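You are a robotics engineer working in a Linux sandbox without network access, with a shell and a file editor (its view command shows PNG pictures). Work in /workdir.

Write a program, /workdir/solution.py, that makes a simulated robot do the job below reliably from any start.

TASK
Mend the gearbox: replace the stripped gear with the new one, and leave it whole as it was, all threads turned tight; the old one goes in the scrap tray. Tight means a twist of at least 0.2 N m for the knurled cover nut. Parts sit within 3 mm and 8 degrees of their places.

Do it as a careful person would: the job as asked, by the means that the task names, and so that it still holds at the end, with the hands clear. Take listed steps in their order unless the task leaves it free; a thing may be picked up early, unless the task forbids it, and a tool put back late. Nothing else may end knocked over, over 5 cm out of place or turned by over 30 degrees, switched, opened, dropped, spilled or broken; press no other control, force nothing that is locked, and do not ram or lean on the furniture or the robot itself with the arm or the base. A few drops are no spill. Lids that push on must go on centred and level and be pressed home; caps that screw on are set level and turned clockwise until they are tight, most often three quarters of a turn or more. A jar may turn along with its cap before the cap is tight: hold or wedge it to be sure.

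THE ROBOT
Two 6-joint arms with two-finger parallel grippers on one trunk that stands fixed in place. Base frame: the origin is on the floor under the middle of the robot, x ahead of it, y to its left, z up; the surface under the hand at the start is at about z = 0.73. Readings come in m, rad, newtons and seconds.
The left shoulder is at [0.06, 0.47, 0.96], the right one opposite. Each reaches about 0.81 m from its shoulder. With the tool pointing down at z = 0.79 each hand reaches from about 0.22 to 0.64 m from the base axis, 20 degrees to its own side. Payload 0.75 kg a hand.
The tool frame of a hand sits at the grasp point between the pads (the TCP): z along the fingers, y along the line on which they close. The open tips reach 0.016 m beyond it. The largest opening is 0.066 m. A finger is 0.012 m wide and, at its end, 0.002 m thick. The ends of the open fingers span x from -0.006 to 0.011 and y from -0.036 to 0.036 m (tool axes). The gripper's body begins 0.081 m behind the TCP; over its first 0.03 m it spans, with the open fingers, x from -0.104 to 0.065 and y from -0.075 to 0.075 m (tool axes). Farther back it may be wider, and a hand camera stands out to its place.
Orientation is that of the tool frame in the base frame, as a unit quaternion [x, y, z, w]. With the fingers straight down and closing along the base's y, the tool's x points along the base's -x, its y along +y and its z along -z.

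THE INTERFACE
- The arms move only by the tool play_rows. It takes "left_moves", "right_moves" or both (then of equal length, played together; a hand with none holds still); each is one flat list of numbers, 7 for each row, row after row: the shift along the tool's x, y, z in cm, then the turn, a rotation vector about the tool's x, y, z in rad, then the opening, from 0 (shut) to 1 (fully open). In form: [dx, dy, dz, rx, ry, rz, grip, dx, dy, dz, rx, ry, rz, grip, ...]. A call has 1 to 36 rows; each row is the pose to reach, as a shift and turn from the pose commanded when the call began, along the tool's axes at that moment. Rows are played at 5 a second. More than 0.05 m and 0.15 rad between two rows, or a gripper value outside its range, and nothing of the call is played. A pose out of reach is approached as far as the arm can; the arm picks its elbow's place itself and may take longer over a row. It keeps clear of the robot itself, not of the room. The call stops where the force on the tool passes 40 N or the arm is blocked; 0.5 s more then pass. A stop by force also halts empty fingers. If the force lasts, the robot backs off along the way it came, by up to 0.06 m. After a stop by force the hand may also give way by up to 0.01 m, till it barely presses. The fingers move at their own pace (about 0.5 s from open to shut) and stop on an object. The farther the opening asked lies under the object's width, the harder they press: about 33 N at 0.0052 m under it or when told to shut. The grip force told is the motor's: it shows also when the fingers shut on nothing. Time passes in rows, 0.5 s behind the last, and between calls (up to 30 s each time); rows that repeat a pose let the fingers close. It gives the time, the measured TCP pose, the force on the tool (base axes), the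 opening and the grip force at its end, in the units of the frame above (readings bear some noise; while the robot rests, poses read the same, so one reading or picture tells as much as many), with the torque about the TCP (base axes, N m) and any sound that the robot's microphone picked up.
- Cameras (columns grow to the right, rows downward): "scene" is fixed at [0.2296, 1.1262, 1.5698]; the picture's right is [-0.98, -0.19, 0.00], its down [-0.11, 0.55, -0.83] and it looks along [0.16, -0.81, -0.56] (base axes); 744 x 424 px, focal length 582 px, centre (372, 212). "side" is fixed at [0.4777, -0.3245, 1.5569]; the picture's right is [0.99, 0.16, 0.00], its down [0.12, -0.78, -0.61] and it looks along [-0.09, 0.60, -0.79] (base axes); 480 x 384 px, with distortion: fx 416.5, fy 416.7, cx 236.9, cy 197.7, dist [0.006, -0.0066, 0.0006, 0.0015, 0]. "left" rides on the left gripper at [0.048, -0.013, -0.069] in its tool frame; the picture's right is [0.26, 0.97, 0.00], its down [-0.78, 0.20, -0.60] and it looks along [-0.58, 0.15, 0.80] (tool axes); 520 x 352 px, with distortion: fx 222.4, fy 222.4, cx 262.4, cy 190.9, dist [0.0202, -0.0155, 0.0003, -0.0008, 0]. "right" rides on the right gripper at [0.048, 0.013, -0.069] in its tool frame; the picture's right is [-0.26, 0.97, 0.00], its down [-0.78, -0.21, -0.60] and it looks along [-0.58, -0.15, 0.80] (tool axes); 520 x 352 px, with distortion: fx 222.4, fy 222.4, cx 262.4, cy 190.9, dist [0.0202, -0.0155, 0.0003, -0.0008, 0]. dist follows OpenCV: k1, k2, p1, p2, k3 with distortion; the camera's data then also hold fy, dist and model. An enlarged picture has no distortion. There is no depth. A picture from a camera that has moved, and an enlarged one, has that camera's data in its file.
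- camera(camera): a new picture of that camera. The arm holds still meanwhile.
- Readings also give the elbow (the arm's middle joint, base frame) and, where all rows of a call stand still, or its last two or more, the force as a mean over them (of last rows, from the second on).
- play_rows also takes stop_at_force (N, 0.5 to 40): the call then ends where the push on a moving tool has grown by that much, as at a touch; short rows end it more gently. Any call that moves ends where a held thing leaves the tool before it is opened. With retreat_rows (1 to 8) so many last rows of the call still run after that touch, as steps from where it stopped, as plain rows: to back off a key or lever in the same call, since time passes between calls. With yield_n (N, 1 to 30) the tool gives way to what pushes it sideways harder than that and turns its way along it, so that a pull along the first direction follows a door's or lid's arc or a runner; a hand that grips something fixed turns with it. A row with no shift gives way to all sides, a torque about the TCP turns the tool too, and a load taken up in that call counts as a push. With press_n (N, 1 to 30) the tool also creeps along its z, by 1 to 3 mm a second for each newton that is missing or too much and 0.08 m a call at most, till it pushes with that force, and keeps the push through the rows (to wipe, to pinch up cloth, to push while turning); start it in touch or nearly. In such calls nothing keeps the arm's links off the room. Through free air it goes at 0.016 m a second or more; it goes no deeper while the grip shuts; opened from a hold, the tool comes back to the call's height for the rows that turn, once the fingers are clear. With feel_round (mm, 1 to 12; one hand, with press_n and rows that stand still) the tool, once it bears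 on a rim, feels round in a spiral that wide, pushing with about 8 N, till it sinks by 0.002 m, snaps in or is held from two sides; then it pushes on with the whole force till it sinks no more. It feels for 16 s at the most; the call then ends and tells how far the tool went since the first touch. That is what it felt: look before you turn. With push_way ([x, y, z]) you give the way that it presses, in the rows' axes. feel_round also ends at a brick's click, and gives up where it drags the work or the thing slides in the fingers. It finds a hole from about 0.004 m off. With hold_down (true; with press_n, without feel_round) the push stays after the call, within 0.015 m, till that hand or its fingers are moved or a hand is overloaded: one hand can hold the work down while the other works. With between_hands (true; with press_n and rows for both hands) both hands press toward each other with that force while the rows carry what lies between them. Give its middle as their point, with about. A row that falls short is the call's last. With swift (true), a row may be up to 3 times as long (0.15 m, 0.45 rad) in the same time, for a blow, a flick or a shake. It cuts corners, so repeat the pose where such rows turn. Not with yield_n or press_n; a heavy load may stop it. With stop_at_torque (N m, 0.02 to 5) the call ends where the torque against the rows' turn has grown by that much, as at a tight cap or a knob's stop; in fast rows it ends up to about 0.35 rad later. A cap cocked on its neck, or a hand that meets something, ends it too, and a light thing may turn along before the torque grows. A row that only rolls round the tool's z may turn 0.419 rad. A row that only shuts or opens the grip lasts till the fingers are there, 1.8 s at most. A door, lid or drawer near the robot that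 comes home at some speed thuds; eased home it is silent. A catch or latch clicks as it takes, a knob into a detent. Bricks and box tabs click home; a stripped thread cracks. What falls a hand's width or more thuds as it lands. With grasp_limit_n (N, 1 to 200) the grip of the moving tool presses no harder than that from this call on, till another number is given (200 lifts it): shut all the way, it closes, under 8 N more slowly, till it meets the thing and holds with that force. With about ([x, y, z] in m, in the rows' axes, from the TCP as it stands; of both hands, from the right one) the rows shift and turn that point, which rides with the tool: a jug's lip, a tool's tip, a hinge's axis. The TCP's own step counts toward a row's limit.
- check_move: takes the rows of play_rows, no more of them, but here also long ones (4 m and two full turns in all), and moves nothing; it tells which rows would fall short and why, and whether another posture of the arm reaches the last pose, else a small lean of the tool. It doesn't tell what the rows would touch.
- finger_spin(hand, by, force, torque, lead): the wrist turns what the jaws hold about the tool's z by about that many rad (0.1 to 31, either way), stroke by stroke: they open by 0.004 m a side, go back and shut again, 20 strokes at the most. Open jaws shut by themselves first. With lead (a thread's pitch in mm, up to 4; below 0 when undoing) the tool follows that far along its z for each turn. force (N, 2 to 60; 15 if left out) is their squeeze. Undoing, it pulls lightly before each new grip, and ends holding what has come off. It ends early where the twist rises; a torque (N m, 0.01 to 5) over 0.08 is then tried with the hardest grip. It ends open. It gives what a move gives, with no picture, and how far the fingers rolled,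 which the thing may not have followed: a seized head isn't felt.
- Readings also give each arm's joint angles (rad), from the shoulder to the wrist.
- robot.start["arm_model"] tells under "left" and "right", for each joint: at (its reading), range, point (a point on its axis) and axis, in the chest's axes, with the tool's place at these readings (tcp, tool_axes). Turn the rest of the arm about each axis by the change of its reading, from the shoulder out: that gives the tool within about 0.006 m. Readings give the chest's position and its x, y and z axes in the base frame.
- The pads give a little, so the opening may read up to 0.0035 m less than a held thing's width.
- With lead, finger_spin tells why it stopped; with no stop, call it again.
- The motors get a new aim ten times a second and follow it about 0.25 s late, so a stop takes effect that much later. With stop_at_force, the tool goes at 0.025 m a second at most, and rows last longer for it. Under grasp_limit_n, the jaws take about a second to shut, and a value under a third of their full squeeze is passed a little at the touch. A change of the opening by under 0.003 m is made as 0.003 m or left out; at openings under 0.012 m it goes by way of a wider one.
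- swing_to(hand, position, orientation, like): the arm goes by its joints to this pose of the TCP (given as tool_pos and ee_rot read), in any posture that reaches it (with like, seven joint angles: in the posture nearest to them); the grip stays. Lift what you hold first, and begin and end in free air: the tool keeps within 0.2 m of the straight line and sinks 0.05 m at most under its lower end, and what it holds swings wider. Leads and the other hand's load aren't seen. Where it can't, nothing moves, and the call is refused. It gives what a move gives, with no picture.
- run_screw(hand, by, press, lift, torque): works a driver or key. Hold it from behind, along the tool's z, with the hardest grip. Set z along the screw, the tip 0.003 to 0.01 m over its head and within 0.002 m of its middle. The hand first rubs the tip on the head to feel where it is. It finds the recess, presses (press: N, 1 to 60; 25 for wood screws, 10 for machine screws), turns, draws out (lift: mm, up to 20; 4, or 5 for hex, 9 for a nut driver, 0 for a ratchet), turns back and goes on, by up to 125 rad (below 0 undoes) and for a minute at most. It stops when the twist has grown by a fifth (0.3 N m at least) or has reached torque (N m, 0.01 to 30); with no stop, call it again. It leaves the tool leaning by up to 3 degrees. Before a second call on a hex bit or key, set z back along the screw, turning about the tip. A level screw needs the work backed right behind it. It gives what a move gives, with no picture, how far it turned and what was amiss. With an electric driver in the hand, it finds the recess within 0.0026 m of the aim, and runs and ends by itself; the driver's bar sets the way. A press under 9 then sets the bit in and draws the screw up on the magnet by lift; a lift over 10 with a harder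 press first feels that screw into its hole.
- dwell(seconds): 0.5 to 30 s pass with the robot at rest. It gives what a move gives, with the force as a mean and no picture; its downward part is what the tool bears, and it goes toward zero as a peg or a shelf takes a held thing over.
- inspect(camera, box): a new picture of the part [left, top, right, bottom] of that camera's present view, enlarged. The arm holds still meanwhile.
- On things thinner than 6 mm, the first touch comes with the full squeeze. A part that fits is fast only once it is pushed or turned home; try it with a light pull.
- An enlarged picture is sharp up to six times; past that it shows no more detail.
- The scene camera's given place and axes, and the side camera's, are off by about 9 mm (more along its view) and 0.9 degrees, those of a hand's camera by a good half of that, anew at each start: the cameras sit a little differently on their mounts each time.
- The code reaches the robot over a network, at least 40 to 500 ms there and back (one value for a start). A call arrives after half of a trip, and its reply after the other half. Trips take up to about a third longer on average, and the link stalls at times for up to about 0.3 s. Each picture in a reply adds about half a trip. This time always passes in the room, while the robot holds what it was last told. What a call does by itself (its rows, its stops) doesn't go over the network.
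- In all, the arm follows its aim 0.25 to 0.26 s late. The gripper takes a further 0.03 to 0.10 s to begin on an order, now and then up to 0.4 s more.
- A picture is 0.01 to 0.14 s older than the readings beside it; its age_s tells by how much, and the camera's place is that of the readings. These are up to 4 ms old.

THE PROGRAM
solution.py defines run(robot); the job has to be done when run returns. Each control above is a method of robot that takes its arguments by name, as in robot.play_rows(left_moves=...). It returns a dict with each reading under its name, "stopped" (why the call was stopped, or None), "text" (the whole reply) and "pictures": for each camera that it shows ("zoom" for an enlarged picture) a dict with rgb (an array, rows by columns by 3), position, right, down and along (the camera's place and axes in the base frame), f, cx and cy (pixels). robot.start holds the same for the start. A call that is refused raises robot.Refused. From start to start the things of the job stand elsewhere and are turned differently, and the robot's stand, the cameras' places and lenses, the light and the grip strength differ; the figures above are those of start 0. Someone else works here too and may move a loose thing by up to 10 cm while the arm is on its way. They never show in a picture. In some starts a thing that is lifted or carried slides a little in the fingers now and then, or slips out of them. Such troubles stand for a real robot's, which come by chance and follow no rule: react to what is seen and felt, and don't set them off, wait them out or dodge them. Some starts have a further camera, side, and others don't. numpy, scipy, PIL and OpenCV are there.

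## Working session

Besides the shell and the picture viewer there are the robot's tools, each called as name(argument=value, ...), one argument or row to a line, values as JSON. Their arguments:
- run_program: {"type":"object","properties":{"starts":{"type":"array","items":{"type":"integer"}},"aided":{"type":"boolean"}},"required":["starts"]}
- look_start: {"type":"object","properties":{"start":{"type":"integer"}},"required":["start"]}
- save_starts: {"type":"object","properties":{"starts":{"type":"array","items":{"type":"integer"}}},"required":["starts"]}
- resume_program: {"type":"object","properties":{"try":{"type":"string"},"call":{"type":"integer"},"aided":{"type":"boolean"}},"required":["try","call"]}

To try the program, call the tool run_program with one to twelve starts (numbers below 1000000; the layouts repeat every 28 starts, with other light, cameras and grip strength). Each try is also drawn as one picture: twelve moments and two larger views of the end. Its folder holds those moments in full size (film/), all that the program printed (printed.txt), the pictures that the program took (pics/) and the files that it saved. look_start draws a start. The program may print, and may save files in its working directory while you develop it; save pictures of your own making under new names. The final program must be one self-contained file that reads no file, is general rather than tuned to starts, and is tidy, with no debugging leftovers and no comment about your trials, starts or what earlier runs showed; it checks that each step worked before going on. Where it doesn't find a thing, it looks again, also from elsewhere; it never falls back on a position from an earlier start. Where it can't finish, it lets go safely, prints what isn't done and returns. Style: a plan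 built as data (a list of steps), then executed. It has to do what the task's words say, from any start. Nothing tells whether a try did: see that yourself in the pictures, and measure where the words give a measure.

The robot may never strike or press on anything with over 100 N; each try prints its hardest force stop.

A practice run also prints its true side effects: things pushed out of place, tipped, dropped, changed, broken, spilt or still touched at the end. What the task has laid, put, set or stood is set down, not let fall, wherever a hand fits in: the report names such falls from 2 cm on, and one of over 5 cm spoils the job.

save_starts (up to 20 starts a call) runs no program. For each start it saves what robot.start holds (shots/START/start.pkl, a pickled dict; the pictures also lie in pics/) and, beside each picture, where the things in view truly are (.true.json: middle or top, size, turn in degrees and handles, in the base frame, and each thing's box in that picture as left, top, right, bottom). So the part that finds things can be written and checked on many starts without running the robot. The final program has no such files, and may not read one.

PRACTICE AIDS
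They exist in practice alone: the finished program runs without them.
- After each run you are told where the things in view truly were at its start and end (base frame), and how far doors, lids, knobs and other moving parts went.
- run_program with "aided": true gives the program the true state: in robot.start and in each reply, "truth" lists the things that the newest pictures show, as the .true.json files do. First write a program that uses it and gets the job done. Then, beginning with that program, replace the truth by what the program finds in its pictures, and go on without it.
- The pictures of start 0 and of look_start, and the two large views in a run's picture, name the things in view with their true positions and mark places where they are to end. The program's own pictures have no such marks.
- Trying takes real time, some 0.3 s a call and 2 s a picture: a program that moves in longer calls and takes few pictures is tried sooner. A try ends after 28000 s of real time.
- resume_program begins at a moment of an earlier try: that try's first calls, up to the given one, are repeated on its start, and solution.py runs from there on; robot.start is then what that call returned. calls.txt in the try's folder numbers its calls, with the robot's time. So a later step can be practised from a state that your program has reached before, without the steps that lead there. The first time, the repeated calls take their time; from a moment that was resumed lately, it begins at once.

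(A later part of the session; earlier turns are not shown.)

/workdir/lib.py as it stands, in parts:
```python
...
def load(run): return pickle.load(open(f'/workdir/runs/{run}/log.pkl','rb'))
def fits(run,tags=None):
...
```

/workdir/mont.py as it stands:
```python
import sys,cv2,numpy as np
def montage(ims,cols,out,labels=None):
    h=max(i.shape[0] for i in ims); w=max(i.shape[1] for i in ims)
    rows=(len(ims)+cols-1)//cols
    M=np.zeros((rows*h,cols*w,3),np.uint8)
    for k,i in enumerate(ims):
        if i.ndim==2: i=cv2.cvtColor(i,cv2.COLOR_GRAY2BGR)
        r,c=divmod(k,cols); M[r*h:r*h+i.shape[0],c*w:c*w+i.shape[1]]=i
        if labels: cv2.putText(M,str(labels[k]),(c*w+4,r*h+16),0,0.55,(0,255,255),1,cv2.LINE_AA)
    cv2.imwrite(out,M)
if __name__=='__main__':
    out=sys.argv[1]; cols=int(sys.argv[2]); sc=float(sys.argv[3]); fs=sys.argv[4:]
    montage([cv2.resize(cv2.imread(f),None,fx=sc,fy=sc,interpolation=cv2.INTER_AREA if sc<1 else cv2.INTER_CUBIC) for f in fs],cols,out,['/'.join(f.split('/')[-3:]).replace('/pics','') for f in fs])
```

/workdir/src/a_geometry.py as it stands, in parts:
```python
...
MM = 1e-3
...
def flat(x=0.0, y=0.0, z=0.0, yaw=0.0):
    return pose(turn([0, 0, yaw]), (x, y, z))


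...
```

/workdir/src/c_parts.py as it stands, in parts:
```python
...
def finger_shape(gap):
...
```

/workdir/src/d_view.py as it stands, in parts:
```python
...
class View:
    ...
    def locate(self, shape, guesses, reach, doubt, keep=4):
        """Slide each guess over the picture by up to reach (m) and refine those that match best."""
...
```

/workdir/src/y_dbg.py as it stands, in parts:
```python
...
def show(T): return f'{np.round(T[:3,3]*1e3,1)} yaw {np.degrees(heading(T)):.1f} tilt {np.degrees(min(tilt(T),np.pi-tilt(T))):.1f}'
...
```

run_program(
  starts=[1,2,3,5,8,11,12,13,16,19,23,26],
  aided=true,
)

```text
start 1: the program ran to its end; ended at 8 s after 5 calls; force stops 0; side effects: none; picture: runs/013_start1/film.png
truly, at the start (base frame, m): gearbox housing middle [0.324, 0.142, 0.783], turned -122.0 degrees; gear cover middle [0.324, 0.142, 0.81], turned -122.0 degrees; motor pinion middle [0.344, 0.173, 0.792], turned -122.0 degrees; new gear middle [0.434, 0.201, 0.755], turned 179.0 degrees; output gear middle [0.305, 0.112, 0.792], turned -122.0 degrees; knurled cover nut middle [0.324, 0.142, 0.821], turned -122.0 degrees; stripped gear middle [0.324, 0.142, 0.792], turned -122.0 degrees; scrap top [0.35, -0.052, 0.746], turned -86.0 degrees; scrap tray middle [0.35, -0.052, 0.753], turned -86.0 degrees; grey project board middle [0.397, 0.152, 0.736], turned -92.0 degrees; gearbox leaflet middle [0.71, 0.025, 0.863], turned -89.0 degrees; servo horn pack middle [0.42, 0.57, 0.738], turned -12.0 degrees
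truly, at the end (base frame, m): gearbox housing middle [0.324, 0.142, 0.783], turned -122.0 degrees; gear cover middle [0.324, 0.142, 0.81], turned -122.0 degrees; motor pinion middle [0.344, 0.173, 0.792], turned -122.0 degrees; new gear middle [0.434, 0.201, 0.755], turned 179.0 degrees; output gear middle [0.305, 0.112, 0.792], turned -122.0 degrees; knurled cover nut middle [0.324, 0.142, 0.821], turned -122.0 degrees; stripped gear middle [0.324, 0.142, 0.792], turned -122.0 degrees; scrap top [0.35, -0.052, 0.746], turned -86.0 degrees; grey project board middle [0.397, 0.152, 0.736], turned -92.0 degrees; servo horn pack middle [0.42, 0.57, 0.738], turned -12.0 degrees; boxed gyro board middle [0.5, 0.635, 0.738], turned -96.0 degrees; brown mailer right inner wall middle [0.347, 0.666, 0.731], turned to 0.0 degrees (shut 90.0, open 0.0); red plug middle [0.534, -0.61, 0.735], turned 90.0 degrees
truly, parts that move: brown mailer right inner wall turns from 90 (shut) to 0 (open) degrees: 0 at the start, 0 to 0 on the way, 0 at the end
raceback (most recent call last):
  File "solution.py", line 695, in run
    try: work(spy)
         ~~~~^^^^^
  File "solution.py", line 714, in work
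    L.go(pose(turn([0,0.3,0])@down(0),[x,y,1.02])); shot(L)
    ~~~~^^^^^^^^^^^^^^^^^^^^^^^^^^^^^^^^^^^^^^^^^^
  File "solution.py", line 572, in go
    return self.glide(self.as_read(T), step, **options)
           ~~~~~~~~~~^^^^^^^^^^^^^^^^^^^^^^^^^^^^^^^^^^
  File "solution.py", line 529, in glide
    raise Trouble(f'the {self.side} hand cannot reach {np.round(goal[:3, 3], 3)}')
<run_path>.Trouble: the left hand cannot reach [0.43 0.12 1.02]

start 2: the program ran to its end; ended at 8 s after 5 calls; force stops 0; side effects: none; picture: runs/013_start2/film.png
truly, at the start (base frame, m): gearbox housing middle [0.41, 0.143, 0.783], turned -96.0 degrees; gear cover middle [0.41, 0.143, 0.81], turned -96.0 degrees; motor pinion middle [0.413, 0.179, 0.792], turned -96.0 degrees; new gear middle [0.285, 0.19, 0.755], turned 78.0 degrees; output gear middle [0.406, 0.107, 0.792], turned -96.0 degrees; knurled cover nut middle [0.41, 0.143, 0.821], turned -96.0 degrees; stripped gear middle [0.41, 0.143, 0.792], turned -96.0 degrees; scrap top [0.352, -0.115, 0.746], turned -92.0 degrees; scrap tray middle [0.352, -0.115, 0.753], turned -92.0 degrees; grey project board middle [0.351, 0.136, 0.736], turned -92.0 degrees; gearbox leaflet middle [0.648, 0.165, 0.863], turned -88.0 degrees; servo horn pack middle [0.37, 0.62, 0.738], turned -12.0 degrees
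truly, at the end (base frame, m): gearbox housing middle [0.41, 0.143, 0.783], turned -96.0 degrees; gear cover middle [0.41, 0.143, 0.81], turned -96.0 degrees; motor pinion middle [0.413, 0.179, 0.792], turned -96.0 degrees; new gear middle [0.285, 0.19, 0.755], turned 78.0 degrees; output gear middle [0.406, 0.107, 0.792], turned -96.0 degrees; knurled cover nut middle [0.41, 0.143, 0.821], turned -96.0 degrees; stripped gear middle [0.41, 0.143, 0.792], turned -96.0 degrees; scrap top [0.352, -0.115, 0.746], turned -92.0 degrees; gearbox leaflet middle [0.648, 0.165, 0.863], turned -88.0 degrees; grey project board middle [0.351, 0.136, 0.736], turned -92.0 degrees; servo horn pack middle [0.37, 0.62, 0.738], turned -12.0 degrees; red plug middle [0.484, -0.56, 0.735], turned 90.0 degrees; yellow plug middle [0.476, -0.616, 0.735], turned 90.0 degrees; boxed gyro board middle [0.45, 0.685, 0.738], turned -96.0 degrees; scrap tray middle [0.352, -0.115, 0.753], turned -92.0 degrees
raceback (most recent call last):
  File "solution.py", line 695, in run
    try: work(spy)
         ~~~~^^^^^
  File "solution.py", line 714, in work
    L.go(pose(turn([0,0.3,0])@down(0),[x,y,1.02])); shot(L)
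    ~~~~^^^^^^^^^^^^^^^^^^^^^^^^^^^^^^^^^^^^^^^^^^
  File "solution.py", line 572, in go
    return self.glide(self.as_read(T), step, **options)
           ~~~~~~~~~~^^^^^^^^^^^^^^^^^^^^^^^^^^^^^^^^^^
  File "solution.py", line 529, in glide
    raise Trouble(f'the {self.side} hand cannot reach {np.round(goal[:3, 3], 3)}')
<run_path>.Trouble: the left hand cannot reach [0.43 0.12 1.02]

start 3: the program ran to its end; ended at 7 s after 5 calls; force stops 0; side effects: none; picture: runs/013_start3/film.png
truly, at the start (base frame, m): gearbox housing middle [0.436, 0.083, 0.783], turned -89.0 degrees; gear cover middle [0.436, 0.083, 0.81], turned -89.0 degrees; motor pinion middle [0.435, 0.119, 0.792], turned -89.0 degrees; new gear middle [0.518, -0.037, 0.755], turned 143.0 degrees; output gear middle [0.437, 0.048, 0.792], turned -89.0 degrees; knurled cover nut middle [0.436, 0.083, 0.821], turned -89.0 degrees; stripped gear middle [0.436, 0.083, 0.792], turned -89.0 degrees; scrap top [0.59, -0.142, 0.746], turned 148.0 degrees; grey project board middle [0.45, 0.026, 0.736], turned -41.0 degrees; scrap tray middle [0.59, -0.142, 0.753], turned 148.0 degrees; boxed gyro board middle [0.152, 0.484, 0.738], turned -51.0 degrees; gearbox leaflet middle [0.749, 0.211, 0.863], turned -46.0 degrees
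truly, at the end (base frame, m): gearbox housing middle [0.436, 0.083, 0.783], turned -89.0 degrees; gear cover middle [0.436, 0.083, 0.81], turned -89.0 degrees; motor pinion middle [0.435, 0.119, 0.792], turned -89.0 degrees; new gear middle [0.518, -0.037, 0.755], turned 143.0 degrees; output gear middle [0.437, 0.048, 0.792], turned -89.0 degrees; knurled cover nut middle [0.436, 0.083, 0.821], turned -89.0 degrees; stripped gear middle [0.436, 0.083, 0.792], turned -89.0 degrees; scrap top [0.59, -0.142, 0.746], turned 148.0 degrees; servo horn pack middle [0.141, 0.382, 0.738], turned 33.0 degrees; boxed gyro board middle [0.152, 0.484, 0.738], turned -51.0 degrees; gearbox leaflet middle [0.749, 0.211, 0.863], turned -46.0 degrees; grey project board middle [0.45, 0.026, 0.736], turned -41.0 degrees
raceback (most recent call last):
  File "solution.py", line 695, in run
    try: work(spy)
         ~~~~^^^^^
  File "solution.py", line 714, in work
    L.go(pose(turn([0,0.3,0])@down(0),[x,y,1.02])); shot(L)
    ~~~~^^^^^^^^^^^^^^^^^^^^^^^^^^^^^^^^^^^^^^^^^^
  File "solution.py", line 572, in go
    return self.glide(self.as_read(T), step, **options)
           ~~~~~~~~~~^^^^^^^^^^^^^^^^^^^^^^^^^^^^^^^^^^
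  File "solution.py", line 529, in glide
    raise Trouble(f'the {self.side} hand cannot reach {np.round(goal[:3, 3], 3)}')
<run_path>.Trouble: the left hand cannot reach [0.43 0.12 1.02]

start 5: the program ran to its end; ended at 9 s after 5 calls; force stops 0; side effects: none; picture: runs/013_start5/film.png
truly, at the start (base frame, m): gearbox housing middle [0.308, 0.145, 0.783], turned -97.0 degrees; gear cover middle [0.308, 0.145, 0.81], turned -97.0 degrees; motor pinion middle [0.313, 0.181, 0.792], turned -97.0 degrees; new gear middle [0.282, -0.131, 0.755], turned 7.0 degrees; output gear middle [0.304, 0.11, 0.792], turned -97.0 degrees; knurled cover nut middle [0.308, 0.145, 0.821], turned -97.0 degrees; stripped gear middle [0.308, 0.145, 0.792], turned -97.0 degrees; scrap top [0.404, -0.036, 0.746], turned -66.0 degrees; scrap tray middle [0.404, -0.036, 0.753], turned -66.0 degrees; grey project board middle [0.336, 0.092, 0.736], turned -88.0 degrees; gearbox leaflet middle [0.633, 0.236, 0.863], turned -89.0 degrees
truly, at the end (base frame, m): gearbox housing middle [0.308, 0.145, 0.783], turned -97.0 degrees; gear cover middle [0.308, 0.145, 0.81], turned -97.0 degrees; motor pinion middle [0.313, 0.181, 0.792], turned -97.0 degrees; new gear middle [0.282, -0.131, 0.755], turned 7.0 degrees; output gear middle [0.304, 0.11, 0.792], turned -97.0 degrees; knurled cover nut middle [0.308, 0.145, 0.821], turned -97.0 degrees; stripped gear middle [0.308, 0.145, 0.792], turned -97.0 degrees; scrap top [0.404, -0.036, 0.746], turned -66.0 degrees; gearbox leaflet middle [0.633, 0.236, 0.863], turned -89.0 degrees; servo horn pack middle [0.37, 0.62, 0.738], turned -12.0 degrees; grey project board middle [0.336, 0.092, 0.736], turned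 -88.0 degrees; red plug middle [0.484, -0.56, 0.735], turned 90.0 degrees; yellow plug middle [0.476, -0.616, 0.735], turned 90.0 degrees; boxed gyro board middle [0.45, 0.685, 0.738], turned -96.0 degrees; blue plug middle [0.467, -0.672, 0.735], turned 90.0 degrees
raceback (most recent call last):
  File "solution.py", line 695, in run
    try: work(spy)
         ~~~~^^^^^
  File "solution.py", line 714, in work
    L.go(pose(turn([0,0.3,0])@down(0),[x,y,1.02])); shot(L)
    ~~~~^^^^^^^^^^^^^^^^^^^^^^^^^^^^^^^^^^^^^^^^^^
  File "solution.py", line 572, in go
    return self.glide(self.as_read(T), step, **options)
           ~~~~~~~~~~^^^^^^^^^^^^^^^^^^^^^^^^^^^^^^^^^^
  File "solution.py", line 529, in glide
    raise Trouble(f'the {self.side} hand cannot reach {np.round(goal[:3, 3], 3)}')
<run_path>.Trouble: the left hand cannot reach [0.43 0.12 1.02]

start 8: the program ran to its end; ended at 10 s after 5 calls; force stops 0; side effects: none; picture: runs/013_start8/film.png
truly, at the start (base frame, m): gearbox housing middle [0.334, 0.003, 0.783], turned -84.0 degrees; gear cover middle [0.334, 0.003, 0.81], turned -84.0 degrees; motor pinion middle [0.33, 0.039, 0.792], turned -84.0 degrees; new gear middle [0.421, -0.123, 0.755], turned -111.0 degrees; output gear middle [0.337, -0.033, 0.792], turned -84.0 degrees; knurled cover nut middle [0.334, 0.003, 0.821], turned -84.0 degrees; stripped gear middle [0.334, 0.003, 0.792], turned -84.0 degrees; scrap top [0.388, -0.254, 0.746], turned -92.0 degrees; grey project board middle [0.388, -0.004, 0.736], turned -92.0 degrees; scrap tray middle [0.388, -0.254, 0.753], turned -92.0 degrees; gearbox leaflet middle [0.74, -0.006, 0.863], turned -86.0 degrees
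truly, at the end (base frame, m): gearbox housing middle [0.334, 0.003, 0.783], turned -84.0 degrees; gear cover middle [0.334, 0.003, 0.81], turned -84.0 degrees; motor pinion middle [0.33, 0.039, 0.792], turned -84.0 degrees; new gear middle [0.421, -0.123, 0.755], turned -111.0 degrees; output gear middle [0.337, -0.033, 0.792], turned -84.0 degrees; knurled cover nut middle [0.334, 0.003, 0.821], turned -84.0 degrees; stripped gear middle [0.334, 0.003, 0.792], turned -84.0 degrees; scrap top [0.388, -0.254, 0.746], turned -92.0 degrees; servo horn pack middle [0.42, 0.47, 0.738], turned -12.0 degrees; boxed gyro board middle [0.5, 0.535, 0.738], turned -96.0 degrees; brown mailer right inner wall middle [0.347, 0.566, 0.731], turned to 0.0 degrees (shut 90.0, open 0.0); scrap tray middle [0.388, -0.254, 0.753], turned -92.0 degrees; brown mailer right wall top middle [0.347, 0.6, 0.731], turned to 0.0 degrees (shut 90.0, open 0.0); brown mailer right outer wall middle [0.347, 0.635, 0.731], turned to -0.0 degrees (shut 90.0, open 0.0); brown mailer right back ear middle [0.434, 0.645, 0.731], turned to 0.0 degrees (shut 90.0, open 0.0); brown mailer right lid wing middle [0.522, 0.655, 0.731], turned to 0.0 degrees (shut 90.0, open 0.0)
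truly, parts that move: brown mailer right inner wall turns from 90 (shut) to 0 (open) degrees: 0 at the start, 0 to 0 on the way, 0 at the end; brown mailer right back ear turns from 90 (shut) to 0 (open) degrees: 0 at the start, 0 to 0 on the way, 0 at the end; brown mailer right lid wing turns from 90 (shut) to 0 (open) degrees: 0 at the start, 0 to 0 on the way, 0 at the end; brown mailer right front ear turns from 90 (shut) to 0 (open) degrees: -0 at the start, -0 to -0 on the way, -0 at the end; brown mailer right wall top turns from 90 (shut) to 0 (open) degrees: 0 at the start, 0 to 0 on the way, 0 at the end; brown mailer right outer wall turns from 90 (shut) to 0 (open) degrees: -0 at the start, -0 to -0 on the way, -0 at the end
raceback (most recent call last):
  File "solution.py", line 695, in run
    try: work(spy)
         ~~~~^^^^^
  File "solution.py", line 714, in work
    L.go(pose(turn([0,0.3,0])@down(0),[x,y,1.02])); shot(L)
    ~~~~^^^^^^^^^^^^^^^^^^^^^^^^^^^^^^^^^^^^^^^^^^
  File "solution.py", line 572, in go
    return self.glide(self.as_read(T), step, **options)
           ~~~~~~~~~~^^^^^^^^^^^^^^^^^^^^^^^^^^^^^^^^^^
  File "solution.py", line 529, in glide
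    raise Trouble(f'the {self.side} hand cannot reach {np.round(goal[:3, 3], 3)}')
<run_path>.Trouble: the left hand cannot reach [0.43 0.12 1.02]

start 11: the program ran to its end; ended at 8 s after 5 calls; force stops 0; side effects: none; picture: runs/013_start11/film.png
truly, at the start (base frame, m): gearbox housing middle [0.353, 0.141, 0.783], turned -133.0 degrees; gear cover middle [0.353, 0.141, 0.81], turned -133.0 degrees; motor pinion middle [0.377, 0.168, 0.792], turned -133.0 degrees; new gear middle [0.35, 0.012, 0.755], turned -140.0 degrees; output gear middle [0.329, 0.115, 0.792], turned -133.0 degrees; knurled cover nut middle [0.353, 0.141, 0.821], turned -133.0 degrees; stripped gear middle [0.353, 0.141, 0.792], turned -133.0 degrees; scrap top [0.332, -0.15, 0.746], turned -89.0 degrees; scrap tray middle [0.332, -0.15, 0.753], turned -89.0 degrees; grey project board middle [0.317, 0.1, 0.736], turned -89.0 degrees; gearbox leaflet middle [0.639, 0.128, 0.863], turned -93.0 degrees
truly, at the end (base frame, m): gearbox housing middle [0.353, 0.141, 0.783], turned -133.0 degrees; gear cover middle [0.353, 0.141, 0.81], turned -133.0 degrees; motor pinion middle [0.377, 0.168, 0.792], turned -133.0 degrees; new gear middle [0.35, 0.012, 0.755], turned -140.0 degrees; output gear middle [0.329, 0.115, 0.792], turned -133.0 degrees; knurled cover nut middle [0.353, 0.141, 0.821], turned -133.0 degrees; stripped gear middle [0.353, 0.141, 0.792], turned -133.0 degrees; scrap top [0.332, -0.15, 0.746], turned -89.0 degrees; servo horn pack middle [0.37, 0.57, 0.738], turned -12.0 degrees; gearbox leaflet middle [0.639, 0.128, 0.863], turned -93.0 degrees; boxed gyro board middle [0.45, 0.635, 0.738], turned -96.0 degrees; grey project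 board middle [0.317, 0.1, 0.736], turned -89.0 degrees; scrap tray middle [0.332, -0.15, 0.753], turned -89.0 degrees; brown mailer right inner wall middle [0.297, 0.666, 0.731], turned to 0.0 degrees (shut 90.0, open 0.0); yellow plug middle [0.476, -0.666, 0.735], turned 90.0 degrees
truly, parts that move: brown mailer right inner wall turns from 90 (shut) to 0 (open) degrees: 0 at the start, 0 to 0 on the way, 0 at the end
raceback (most recent call last):
  File "solution.py", line 695, in run
    try: work(spy)
         ~~~~^^^^^
  File "solution.py", line 714, in work
    L.go(pose(turn([0,0.3,0])@down(0),[x,y,1.02])); shot(L)
    ~~~~^^^^^^^^^^^^^^^^^^^^^^^^^^^^^^^^^^^^^^^^^^
  File "solution.py", line 572, in go
    return self.glide(self.as_read(T), step, **options)
           ~~~~~~~~~~^^^^^^^^^^^^^^^^^^^^^^^^^^^^^^^^^^
  File "solution.py", line 529, in glide
    raise Trouble(f'the {self.side} hand cannot reach {np.round(goal[:3, 3], 3)}')
<run_path>.Trouble: the left hand cannot reach [0.43 0.12 1.02]

start 12: the program ran to its end; ended at 9 s after 5 calls; force stops 0; side effects: none; picture: runs/013_start12/film.png
truly, at the start (base frame, m): gearbox housing middle [0.329, 0.242, 0.783], turned -86.0 degrees; gear cover middle [0.329, 0.242, 0.81], turned -86.0 degrees; motor pinion middle [0.327, 0.278, 0.792], turned -86.0 degrees; new gear middle [0.322, 0.055, 0.755], turned -55.0 degrees; output gear middle [0.332, 0.206, 0.792], turned -86.0 degrees; knurled cover nut middle [0.329, 0.242, 0.821], turned -86.0 degrees; stripped gear middle [0.329, 0.242, 0.792], turned -86.0 degrees; scrap top [0.355, -0.079, 0.746], turned -90.0 degrees; red plug middle [0.484, -0.56, 0.735], turned 90.0 degrees; yellow plug middle [0.476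, -0.616, 0.735], turned 90.0 degrees; servo horn pack middle [0.37, 0.62, 0.738], turned -12.0 degrees; blue plug middle [0.467, -0.672, 0.735], turned 90.0 degrees; red lead middle [0.622, -0.672, 0.76]; boxed gyro board middle [0.45, 0.685, 0.738], turned -96.0 degrees; brown mailer right inner wall middle [0.297, 0.716, 0.731], turned to 0.0 degrees (shut 90.0, open 0.0); yellow lead middle [0.599, -0.696, 0.748]
truly, at the end (base frame, m): gearbox housing middle [0.329, 0.242, 0.783], turned -86.0 degrees; gear cover middle [0.329, 0.242, 0.81], turned -86.0 degrees; motor pinion middle [0.327, 0.278, 0.792], turned -86.0 degrees; new gear middle [0.322, 0.055, 0.755], turned -55.0 degrees; output gear middle [0.332, 0.206, 0.792], turned -86.0 degrees; knurled cover nut middle [0.329, 0.242, 0.821], turned -86.0 degrees; stripped gear middle [0.329, 0.242, 0.792], turned -86.0 degrees; scrap top [0.355, -0.079, 0.746], turned -90.0 degrees; grey project board middle [0.343, 0.171, 0.736], turned -90.0 degrees; servo horn pack middle [0.37, 0.62, 0.738], turned -12.0 degrees; red plug middle [0.484, -0.56, 0.735], turned 90.0 degrees; gearbox leaflet middle [0.641, 0.074, 0.863], turned -93.0 degrees; boxed gyro board middle [0.45, 0.685, 0.738], turned -96.0 degrees
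truly, parts that move: brown mailer right inner wall turns from 90 (shut) to 0 (open) degrees: 0 at the start, 0 to 0 on the way, 0 at the end; brown mailer right wall top turns from 90 (shut) to 0 (open) degrees: 0 at the start, 0 to 0 on the way, 0 at the end
raceback (most recent call last):
  File "solution.py", line 695, in run
    try: work(spy)
         ~~~~^^^^^
  File "solution.py", line 714, in work
    L.go(pose(turn([0,0.3,0])@down(0),[x,y,1.02])); shot(L)
    ~~~~^^^^^^^^^^^^^^^^^^^^^^^^^^^^^^^^^^^^^^^^^^
  File "solution.py", line 572, in go
    return self.glide(self.as_read(T), step, **options)
           ~~~~~~~~~~^^^^^^^^^^^^^^^^^^^^^^^^^^^^^^^^^^
  File "solution.py", line 529, in glide
    raise Trouble(f'the {self.side} hand cannot reach {np.round(goal[:3, 3], 3)}')
<run_path>.Trouble: the left hand cannot reach [0.43 0.12 1.02]

start 13: the program ran to its end; ended at 10 s after 5 calls; force stops 0; side effects: none; picture: runs/013_start13/film.png
truly, at the start (base frame, m): gearbox housing middle [0.477, 0.078, 0.783], turned -135.0 degrees; gear cover middle [0.477, 0.078, 0.81], turned -135.0 degrees; motor pinion middle [0.502, 0.104, 0.792], turned -135.0 degrees; new gear middle [0.49, -0.046, 0.755], turned 99.0 degrees; output gear middle [0.452, 0.053, 0.792], turned -135.0 degrees; knurled cover nut middle [0.477, 0.078, 0.821], turned -135.0 degrees; stripped gear middle [0.477, 0.078, 0.792], turned -135.0 degrees; scrap top [0.46, -0.164, 0.746], turned -89.0 degrees; scrap tray middle [0.46, -0.164, 0.753], turned -89.0 degrees; grey project board middle [0.446, 0.086, 0.736], turned -89.0 degrees
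truly, at the end (base frame, m): gearbox housing middle [0.477, 0.078, 0.783], turned -135.0 degrees; gear cover middle [0.477, 0.078, 0.81], turned -135.0 degrees; motor pinion middle [0.502, 0.104, 0.792], turned -135.0 degrees; new gear middle [0.49, -0.046, 0.755], turned 99.0 degrees; output gear middle [0.452, 0.053, 0.792], turned -135.0 degrees; knurled cover nut middle [0.477, 0.078, 0.821], turned -135.0 degrees; stripped gear middle [0.477, 0.078, 0.792], turned -135.0 degrees; scrap top [0.46, -0.164, 0.746], turned -89.0 degrees; servo horn pack middle [0.47, 0.57, 0.738], turned -12.0 degrees; grey project board middle [0.446, 0.086, 0.736], turned -89.0 degrees; boxed gyro board middle [0.55, 0.635, 0.738], turned -96.0 degrees; brown mailer right inner wall middle [0.397, 0.666, 0.731], turned to 0.0 degrees (shut 90.0, open 0.0); scrap tray middle [0.46, -0.164, 0.753], turned -89.0 degrees; brown mailer right wall top middle [0.397, 0.7, 0.731], turned to 0.0 degrees (shut 90.0, open 0.0)
truly, parts that move: brown mailer right inner wall turns from 90 (shut) to 0 (open) degrees: 0 at the start, 0 to 0 on the way, 0 at the end; brown mailer right wall top turns from 90 (shut) to 0 (open) degrees: 0 at the start, 0 to 0 on the way, 0 at the end
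raceback (most recent call last):
  File "solution.py", line 695, in run
    try: work(spy)
         ~~~~^^^^^
  File "solution.py", line 714, in work
    L.go(pose(turn([0,0.3,0])@down(0),[x,y,1.02])); shot(L)
    ~~~~^^^^^^^^^^^^^^^^^^^^^^^^^^^^^^^^^^^^^^^^^^
  File "solution.py", line 572, in go
    return self.glide(self.as_read(T), step, **options)
           ~~~~~~~~~~^^^^^^^^^^^^^^^^^^^^^^^^^^^^^^^^^^
  File "solution.py", line 529, in glide
    raise Trouble(f'the {self.side} hand cannot reach {np.round(goal[:3, 3], 3)}')
<run_path>.Trouble: the left hand cannot reach [0.43 0.12 1.02]

start 16: the program ran to its end; ended at 8 s after 5 calls; force stops 0; side effects: none; picture: runs/013_start16/film.png
truly, at the start (base frame, m): gearbox housing middle [0.357, -0.054, 0.783], turned -139.0 degrees; gear cover middle [0.357, -0.054, 0.81], turned -139.0 degrees; motor pinion middle [0.385, -0.031, 0.792], turned -139.0 degrees; new gear middle [0.438, -0.209, 0.755], turned 12.0 degrees; output gear middle [0.33, -0.077, 0.792], turned -139.0 degrees; knurled cover nut middle [0.357, -0.054, 0.821], turned -139.0 degrees; stripped gear middle [0.357, -0.054, 0.792], turned -139.0 degrees; scrap top [0.411, -0.317, 0.746], turned -91.0 degrees; grey project board middle [0.406, -0.067, 0.736], turned -91.0 degrees; scrap tray middle [0.411, -0.317, 0.753], turned -91.0 degrees; gearbox leaflet middle [0.721, 0.047, 0.863], turned -100.0 degrees
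truly, at the end (base frame, m): gearbox housing middle [0.357, -0.054, 0.783], turned -139.0 degrees; gear cover middle [0.357, -0.054, 0.81], turned -139.0 degrees; motor pinion middle [0.385, -0.031, 0.792], turned -139.0 degrees; new gear middle [0.438, -0.209, 0.755], turned 12.0 degrees; output gear middle [0.33, -0.077, 0.792], turned -139.0 degrees; knurled cover nut middle [0.357, -0.054, 0.821], turned -139.0 degrees; stripped gear middle [0.357, -0.054, 0.792], turned -139.0 degrees; scrap top [0.411, -0.317, 0.746], turned -91.0 degrees; servo horn pack middle [0.42, 0.47, 0.738], turned -12.0 degrees; boxed gyro board middle [0.5, 0.535, 0.738], turned -96.0 degrees; scrap tray middle [0.411, -0.317, 0.753], turned -91.0 degrees; brown mailer right inner wall middle [0.347, 0.566, 0.731], turned to 0.0 degrees (shut 90.0, open 0.0); brown mailer right wall top middle [0.347, 0.6, 0.731], turned to 0.0 degrees (shut 90.0, open 0.0); brown mailer right outer wall middle [0.347, 0.635, 0.731], turned to -0.0 degrees (shut 90.0, open 0.0); brown mailer right back ear middle [0.433, 0.645, 0.731], turned to 0.0 degrees (shut 90.0, open 0.0); brown mailer right lid wing middle [0.522, 0.655, 0.731], turned to 0.0 degrees (shut 90.0, open 0.0)
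truly, parts that move: brown mailer right inner wall turns from 90 (shut) to 0 (open) degrees: 0 at the start, 0 to 0 on the way, 0 at the end; brown mailer right back ear turns from 90 (shut) to 0 (open) degrees: 0 at the start, 0 to 0 on the way, 0 at the end; brown mailer right lid wing turns from 90 (shut) to 0 (open) degrees: 0 at the start, 0 to 0 on the way, 0 at the end; brown mailer right wall top turns from 90 (shut) to 0 (open) degrees: 0 at the start, 0 to 0 on the way, 0 at the end; brown mailer right outer wall turns from 90 (shut) to 0 (open) degrees: -0 at the start, -0 to -0 on the way, -0 at the end
raceback (most recent call last):
  File "solution.py", line 695, in run
    try: work(spy)
         ~~~~^^^^^
  File "solution.py", line 714, in work
    L.go(pose(turn([0,0.3,0])@down(0),[x,y,1.02])); shot(L)
    ~~~~^^^^^^^^^^^^^^^^^^^^^^^^^^^^^^^^^^^^^^^^^^
  File "solution.py", line 572, in go
    return self.glide(self.as_read(T), step, **options)
           ~~~~~~~~~~^^^^^^^^^^^^^^^^^^^^^^^^^^^^^^^^^^
  File "solution.py", line 529, in glide
    raise Trouble(f'the {self.side} hand cannot reach {np.round(goal[:3, 3], 3)}')
<run_path>.Trouble: the left hand cannot reach [0.43 0.12 1.02]

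start 19: the program ran to its end; ended at 9 s after 5 calls; force stops 0; side effects: none; picture: runs/013_start19/film.png
truly, at the start (base frame, m): gearbox housing middle [0.377, 0.237, 0.783], turned -111.0 degrees; gear cover middle [0.377, 0.237, 0.81], turned -111.0 degrees; motor pinion middle [0.39, 0.271, 0.792], turned -111.0 degrees; new gear middle [0.39, 0.032, 0.755], turned 110.0 degrees; output gear middle [0.364, 0.204, 0.792], turned -111.0 degrees; knurled cover nut middle [0.377, 0.237, 0.821], turned -111.0 degrees; stripped gear middle [0.377, 0.237, 0.792], turned -111.0 degrees; scrap top [0.362, -0.1, 0.746], turned -88.0 degrees; scrap tray middle [0.362, -0.1, 0.753], turned -88.0 degrees; grey project board middle [0.342, 0.149, 0.736], turned -88.0 degrees; servo horn pack middle [0.37, 0.62, 0.738], turned -12.0 degrees; gearbox leaflet middle [0.669, 0.175, 0.863], turned -89.0 degrees
truly, at the end (base frame, m): gearbox housing middle [0.377, 0.237, 0.783], turned -111.0 degrees; gear cover middle [0.377, 0.237, 0.81], turned -111.0 degrees; motor pinion middle [0.39, 0.271, 0.792], turned -111.0 degrees; new gear middle [0.39, 0.032, 0.755], turned 110.0 degrees; output gear middle [0.364, 0.204, 0.792], turned -111.0 degrees; knurled cover nut middle [0.377, 0.237, 0.821], turned -111.0 degrees; stripped gear middle [0.377, 0.237, 0.792], turned -111.0 degrees; scrap top [0.362, -0.1, 0.746], turned -88.0 degrees; grey project board middle [0.342, 0.149, 0.736], turned -88.0 degrees; gearbox leaflet middle [0.669, 0.175, 0.863], turned -89.0 degrees; servo horn pack middle [0.37, 0.62, 0.738], turned -12.0 degrees; red plug middle [0.484, -0.56, 0.735], turned 90.0 degrees; yellow plug middle [0.476, -0.616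, 0.735], turned 90.0 degrees; boxed gyro board middle [0.45, 0.685, 0.738], turned -96.0 degrees; scrap tray middle [0.362, -0.1, 0.753], turned -88.0 degrees
raceback (most recent call last):
  File "solution.py", line 695, in run
    try: work(spy)
         ~~~~^^^^^
  File "solution.py", line 714, in work
    L.go(pose(turn([0,0.3,0])@down(0),[x,y,1.02])); shot(L)
    ~~~~^^^^^^^^^^^^^^^^^^^^^^^^^^^^^^^^^^^^^^^^^^
  File "solution.py", line 572, in go
    return self.glide(self.as_read(T), step, **options)
           ~~~~~~~~~~^^^^^^^^^^^^^^^^^^^^^^^^^^^^^^^^^^
  File "solution.py", line 529, in glide
    raise Trouble(f'the {self.side} hand cannot reach {np.round(goal[:3, 3], 3)}')
<run_path>.Trouble: the left hand cannot reach [0.43 0.12 1.02]

start 23: the program ran to its end; ended at 10 s after 5 calls; force stops 0; side effects: none; picture: runs/013_start23/film.png
truly, at the start (base frame, m): gearbox housing middle [0.336, 0.202, 0.783], turned -93.0 degrees; gear cover middle [0.336, 0.202, 0.81], turned -93.0 degrees; motor pinion middle [0.338, 0.238, 0.792], turned -93.0 degrees; new gear middle [0.415, 0.002, 0.755], turned -114.0 degrees; output gear middle [0.334, 0.166, 0.792], turned -93.0 degrees; knurled cover nut middle [0.336, 0.202, 0.821], turned -93.0 degrees; stripped gear middle [0.336, 0.202, 0.792], turned -93.0 degrees; scrap top [0.367, -0.138, 0.746], turned -86.0 degrees; scrap tray middle [0.367, -0.138, 0.753], turned -86.0 degrees; grey project board middle [0.341, 0.111, 0.736], turned -86.0 degrees; servo horn pack middle [0.37, 0.57, 0.738], turned -12.0 degrees; boxed gyro board middle [0.45, 0.635, 0.738], turned -96.0 degrees; gearbox leaflet middle [0.659, 0.066, 0.863], turned -91.0 degrees; brown mailer right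 inner wall middle [0.297, 0.666, 0.731], turned to 0.0 degrees (shut 90.0, open 0.0)
truly, at the end (base frame, m): gearbox housing middle [0.336, 0.202, 0.783], turned -93.0 degrees; gear cover middle [0.336, 0.202, 0.81], turned -93.0 degrees; motor pinion middle [0.338, 0.238, 0.792], turned -93.0 degrees; new gear middle [0.415, 0.002, 0.755], turned -114.0 degrees; output gear middle [0.334, 0.166, 0.792], turned -93.0 degrees; knurled cover nut middle [0.336, 0.202, 0.821], turned -93.0 degrees; stripped gear middle [0.336, 0.202, 0.792], turned -93.0 degrees; scrap top [0.367, -0.138, 0.746], turned -86.0 degrees; servo horn pack middle [0.37, 0.57, 0.738], turned -12.0 degrees; grey project board middle [0.341, 0.111, 0.736], turned -86.0 degrees; boxed gyro board middle [0.45, 0.635, 0.738], turned -96.0 degrees; red plug middle [0.484, -0.61, 0.735], turned 90.0 degrees; scrap tray middle [0.367, -0.138, 0.753], turned -86.0 degrees; gearbox leaflet middle [0.659, 0.066, 0.863], turned -91.0 degrees; brown mailer right inner wall middle [0.297, 0.666, 0.731], turned to 0.0 degrees (shut 90.0, open 0.0)
truly, parts that move: brown mailer right inner wall turns from 90 (shut) to 0 (open) degrees: 0 at the start, 0 to 0 on the way, 0 at the end
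raceback (most recent call last):
  File "solution.py", line 695, in run
    try: work(spy)
         ~~~~^^^^^
  File "solution.py", line 714, in work
    L.go(pose(turn([0,0.3,0])@down(0),[x,y,1.02])); shot(L)
    ~~~~^^^^^^^^^^^^^^^^^^^^^^^^^^^^^^^^^^^^^^^^^^
  File "solution.py", line 572, in go
    return self.glide(self.as_read(T), step, **options)
           ~~~~~~~~~~^^^^^^^^^^^^^^^^^^^^^^^^^^^^^^^^^^
  File "solution.py", line 529, in glide
    raise Trouble(f'the {self.side} hand cannot reach {np.round(goal[:3, 3], 3)}')
<run_path>.Trouble: the left hand cannot reach [0.43 0.12 1.02]

start 26: the program ran to its end; ended at 8 s after 5 calls; force stops 0; side effects: none; picture: runs/013_start26/film.png
truly, at the start (base frame, m): gearbox housing middle [0.391, 0.01, 0.783], turned -104.0 degrees; gear cover middle [0.391, 0.01, 0.81], turned -104.0 degrees; motor pinion middle [0.4, 0.045, 0.792], turned -104.0 degrees; new gear middle [0.49, -0.116, 0.755], turned 103.0 degrees; output gear middle [0.383, -0.025, 0.792], turned -104.0 degrees; knurled cover nut middle [0.391, 0.01, 0.821], turned -104.0 degrees; stripped gear middle [0.391, 0.01, 0.792], turned -104.0 degrees; scrap top [0.531, -0.003, 0.746], turned 48.0 degrees; grey project board middle [0.48, 0.007, 0.736], turned -87.0 degrees; scrap tray middle [0.531, -0.003, 0.753], turned 48.0 degrees
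truly, at the end (base frame, m): gearbox housing middle [0.391, 0.01, 0.783], turned -104.0 degrees; gear cover middle [0.391, 0.01, 0.81], turned -104.0 degrees; motor pinion middle [0.4, 0.045, 0.792], turned -104.0 degrees; new gear middle [0.49, -0.116, 0.755], turned 103.0 degrees; output gear middle [0.383, -0.025, 0.792], turned -104.0 degrees; knurled cover nut middle [0.391, 0.01, 0.821], turned -104.0 degrees; stripped gear middle [0.391, 0.01, 0.792], turned -104.0 degrees; scrap top [0.531, -0.003, 0.746], turned 48.0 degrees; servo horn pack middle [0.52, 0.52, 0.738], turned -12.0 degrees; brown mailer right inner wall middle [0.447, 0.616, 0.731], turned to 0.0 degrees (shut 90.0, open 0.0); boxed gyro board middle [0.6, 0.585, 0.738], turned -96.0 degrees; brown mailer right wall top middle [0.447, 0.65, 0.731], turned to 0.0 degrees (shut 90.0, open 0.0); brown mailer right outer wall middle [0.447, 0.685, 0.731], turned to -0.0 degrees (shut 90.0, open 0.0); brown mailer right front ear middle [0.36, 0.695, 0.731], turned to -0.0 degrees (shut 90.0, open 0.0)
truly, parts that move: brown mailer right inner wall turns from 90 (shut) to 0 (open) degrees: 0 at the start, 0 to 0 on the way, 0 at the end; brown mailer right wall top turns from 90 (shut) to 0 (open) degrees: 0 at the start, 0 to 0 on the way, 0 at the end; brown mailer right outer wall turns from 90 (shut) to 0 (open) degrees: -0 at the start, -0 to -0 on the way, -0 at the end; brown mailer right front ear turns from 90 (shut) to 0 (open) degrees: -0 at the start, -0 to -0 on the way, -0 at the end
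raceback (most recent call last):
  File "solution.py", line 695, in run
    try: work(spy)
         ~~~~^^^^^
  File "solution.py", line 714, in work
    L.go(pose(turn([0,0.3,0])@down(0),[x,y,1.02])); shot(L)
    ~~~~^^^^^^^^^^^^^^^^^^^^^^^^^^^^^^^^^^^^^^^^^^
  File "solution.py", line 572, in go
    return self.glide(self.as_read(T), step, **options)
           ~~~~~~~~~~^^^^^^^^^^^^^^^^^^^^^^^^^^^^^^^^^^
  File "solution.py", line 529, in glide
    raise Trouble(f'the {self.side} hand cannot reach {np.round(goal[:3, 3], 3)}')
<run_path>.Trouble: the left hand cannot reach [0.43 0.12 1.02]
```

```bash
cd /workdir; grep -h fingers runs/013_*/log.txt | cut -c18-70 | paste - - ; python3 mont.py v/a.png 4 0.5 runs/013_*/fit_005_survey.jpg
```

```text
 q=0.94 [ 2.2 -0.1 -4.5] yaw 0.2 tilt 0.0	 q=0.95 [ 4.7  6.8 -1.1] yaw -0.2 tilt 0.5
 q=0.94 [ 6.3 -3.3  0.9] yaw -0.0 tilt 0.3	 q=0.92 [-2.1  0.5 -2. ] yaw 0.3 tilt 0.1
 q=0.93 [ 1.  -2.1 -0.2] yaw -0.1 tilt 0.4	 q=0.95 [-6.   1.2  8.8] yaw 0.3 tilt 0.3
 q=0.92 [-2.   1.1  2. ] yaw 0.1 tilt 0.2	 q=0.88 [ 2.3 -6.5 -5.4] yaw -0.7 tilt 0.3
 q=0.92 [-3.   4.  -2.1] yaw -0.7 tilt 0.2	 q=0.89 [-3.  -2.5  2.1] yaw 0.3 tilt 0.3
 q=0.92 [ 1.6 -3.  -2.2] yaw 0.3 tilt 0.3	 q=0.90 [-5.4 -4.5  4.1] yaw 0.1 tilt 0.6
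 q=0.41 [  7.5   1.3 -13.8] yaw -0.0 tilt 0.3	ra does not show its fingers clearly
 q=0.95 [ 3.4 -4.2  9.7] yaw -0.3 tilt 0.8	 q=0.89 [-0.6  4.   8.2] yaw 0.2 tilt 0.6
 q=0.87 [ 2.8  4.7 -2.1] yaw -0.3 tilt 0.3	 q=0.95 [-7.2 -3.   2.2] yaw 0.1 tilt 0.2
 q=0.94 [-1.2  1.4 -3. ] yaw 0.1 tilt 0.4	 q=0.97 [ 2.7 -8.2  0.7] yaw 0.0 tilt 0.4
 q=0.97 [-2.   2.   1.7] yaw 0.1 tilt 0.3	 q=0.92 [-1.2 -0.2  3.5] yaw 0.1 tilt 0.1
 q=0.94 [ 9.4 -0.7 -8.1] yaw -0.1 tilt 0.4	 q=0.97 [-3.3  3.8 -3.4] yaw -0.0 tilt 0.4
 q=0.91 [-0.8 -6.2  5.7] yaw 0.4 tilt 0.2	
```

View /workdir/v/a.png

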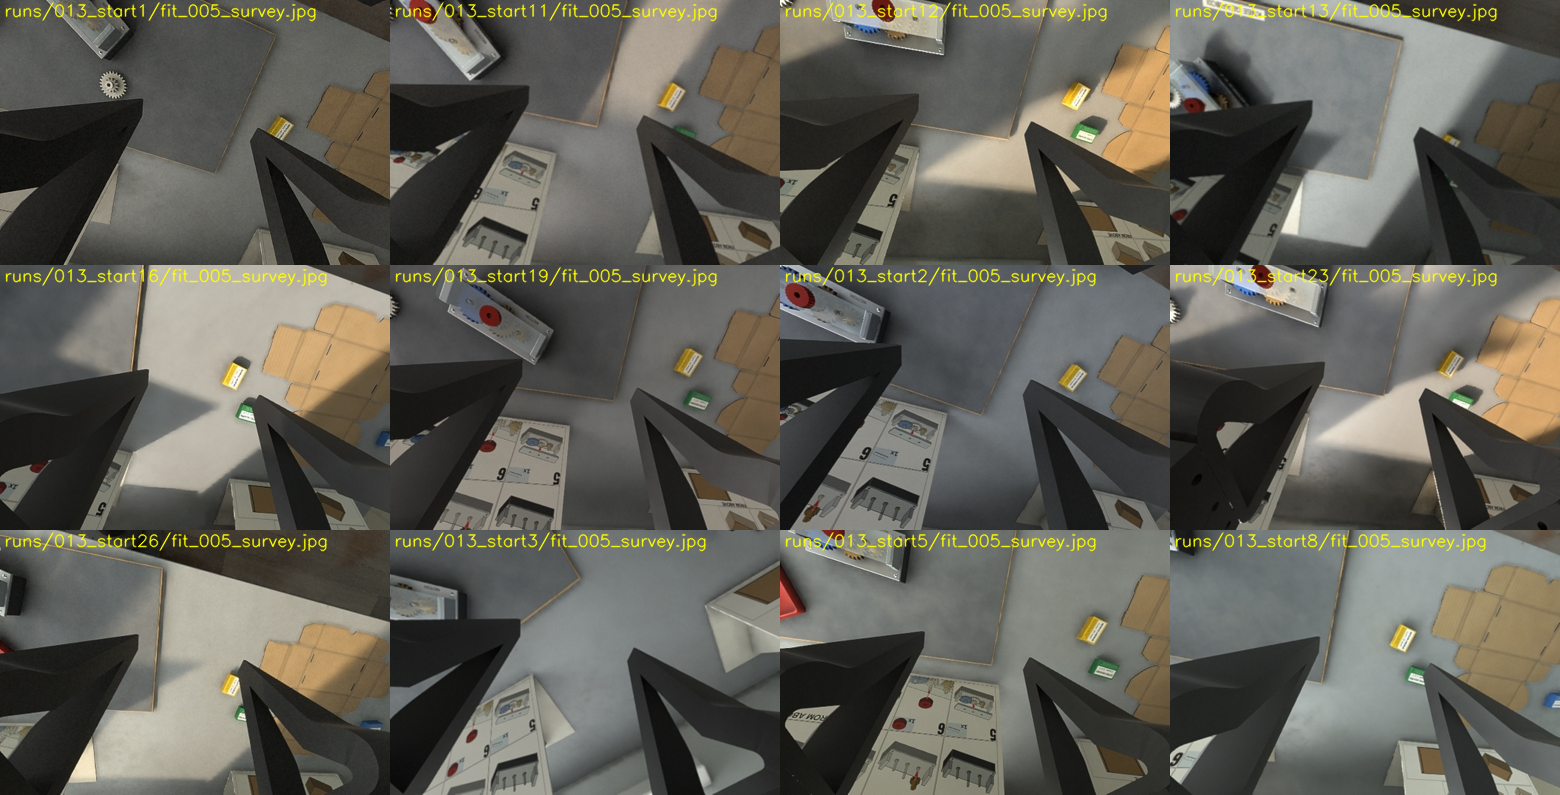

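```bash
cd /workdir; cat > t2.py <<'E'
from lib import *
import json
ims=[cv2.resize(cv2.imread('runs/013_start12/fit_001_fingers.jpg'),(520,352))]
c=[]
for s in range(28):
    for side in ('left','right'):
        for t in json.load(open(f'shots/{s}/pics/000_{side}.true.json'))['things']:
            if t['name']=='scrap tray' and 'box' in t:
                b=t['box']; c.append(((b[2]-b[0])*(b[3]-b[1])*(b[3]<200 and b[1]>3 and b[0]>3 and b[2]<517),s,side,b))
for _,s,side,b in sorted(c)[::-1][:2]:
    im=cv2.imread(f'shots/{s}/pics/000_{side}.png'); x,y=np.clip(((b[0]+b[2])//2-87,(b[1]+b[3])//2-59),0,(346,234))
    ims.append(cv2.resize(im[y:y+117,x:x+173],(520,352),interpolation=cv2.INTER_CUBIC))
montage(ims,3,'v/a.png')
E
python3 t2.py
```

```text
(no output)
```

View /workdir/v/a.png

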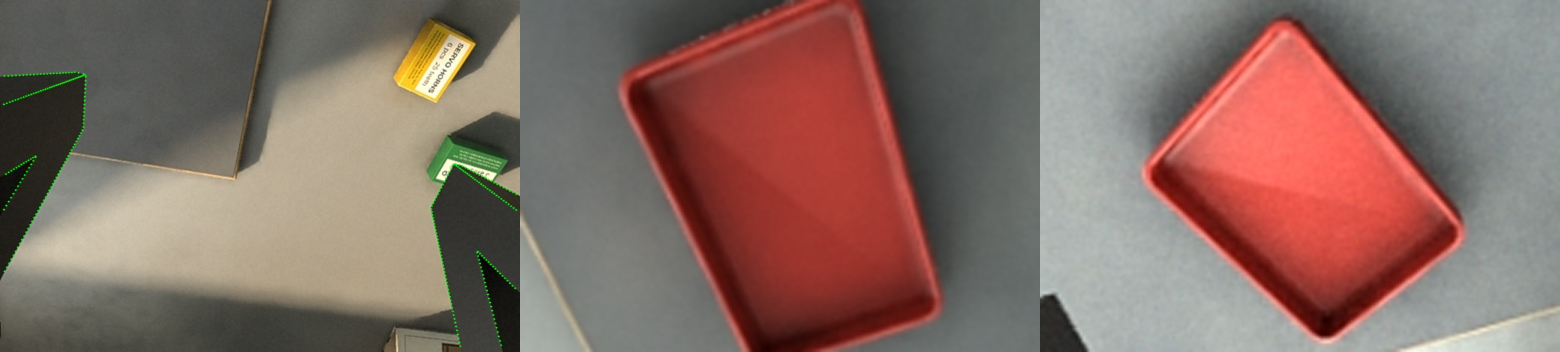

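```bash
cd /workdir; cat > t2.py <<'E'
from lib import *
montage([cv2.resize(cv2.imread('runs/013_start12/fit_002_fingers.jpg'),(520,352)),cv2.imread('shots/12/pics/000_right.png')],2,'v/a.png')
f=fits('013_start12','fingers')[1]; v=f['view']; S=finger_shape(f['gap']); m=f['eye']
tw=m[:3,3]/np.linalg.norm(m[:3,3])
for d in np.arange(-21,22,3.5):
    T,q=v.locate(S,[flat(*tw*d*MM)],0.022,(.01,.01,.01,.01)); print(d,show(T),round(q,2))
E
python3 t2.py
```

```text
-21.0 [-7.7  2.1 13.4] yaw 1.0 tilt 0.1 0.61
-17.5 [-8.2 -1.9 15.7] yaw -1.3 tilt 0.3 0.49
-14.0 [-6.   1.2  8.8] yaw 0.3 tilt 0.3 0.95
-10.5 [-6.   1.2  8.8] yaw 0.3 tilt 0.3 0.95
-7.0 [-6.   1.2  8.8] yaw 0.3 tilt 0.3 0.95
-3.5 [-4.9  0.5  6. ] yaw -0.2 tilt 0.2 0.6
0.0 [-1.1 -1.2 -2.5] yaw -0.5 tilt 0.3 0.57
3.5 [-1.6 -0.9 -5.4] yaw -0.0 tilt 0.1 0.49
7.0 [ 3.8  0.7 -6.7] yaw -0.0 tilt 0.0 0.24
10.5 [-0.4  0.5 -8.3] yaw 0.3 tilt 0.1 0.33
14.0 [-4.1 -0.1 -8.1] yaw -0.1 tilt 0.1 0.32
17.5 [  9.7  13.8 -18. ] yaw 0.2 tilt 0.3 0.56
21.0 [ 11.7  15.4 -21.6] yaw 0.2 tilt 0.3 0.56
```

View /workdir/v/a.png

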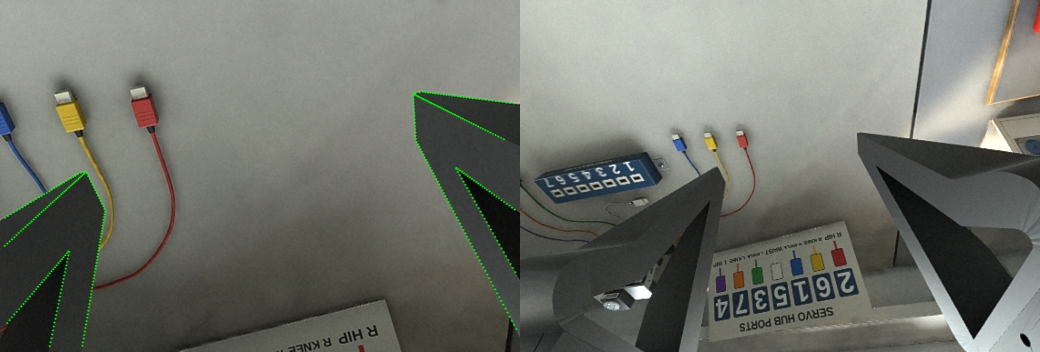

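```bash
cd /workdir; sed -i "s/013_start12/013_start2/g; s/fit_002/fit_001/; s#shots/12/pics/000_right#shots/2/pics/000_left#; s/'fingers')\[1\]/'fingers')[0]/" t2.py; python3 t2.py
```

```text
-21.0 [-10.8  -6.3  17.9] yaw -0.1 tilt 0.4 0.15
-17.5 [-7.7 -5.  11.8] yaw -0.2 tilt 0.3 0.15
-14.0 [ 4.6  0.4 11.2] yaw 0.1 tilt 0.4 0.29
-10.5 [ 4.7 -0.1 10.2] yaw -0.5 tilt 0.5 0.28
-7.0 [ 5.4 -1.   8.1] yaw -0.5 tilt 0.5 0.29
-3.5 [ 4.1 -1.7  6.9] yaw -0.1 tilt 0.3 0.37
0.0 [ 0.  -0.1 -1. ] yaw 0.0 tilt 0.3 0.31
3.5 [ 1.4 -1.3 -3.1] yaw 0.1 tilt 0.3 0.36
7.0 [-0.5 -0.5 -6.7] yaw -0.0 tilt 0.2 0.31
10.5 [ -3.3  -1.  -10.4] yaw -0.0 tilt 0.0 0.16
14.0 [  7.5   1.3 -13.8] yaw -0.0 tilt 0.3 0.41
17.5 [  7.    1.5 -15.6] yaw 0.2 tilt 0.3 0.43
21.0 [ 12.   -2.7 -16.9] yaw 0.2 tilt 0.3 0.34
```

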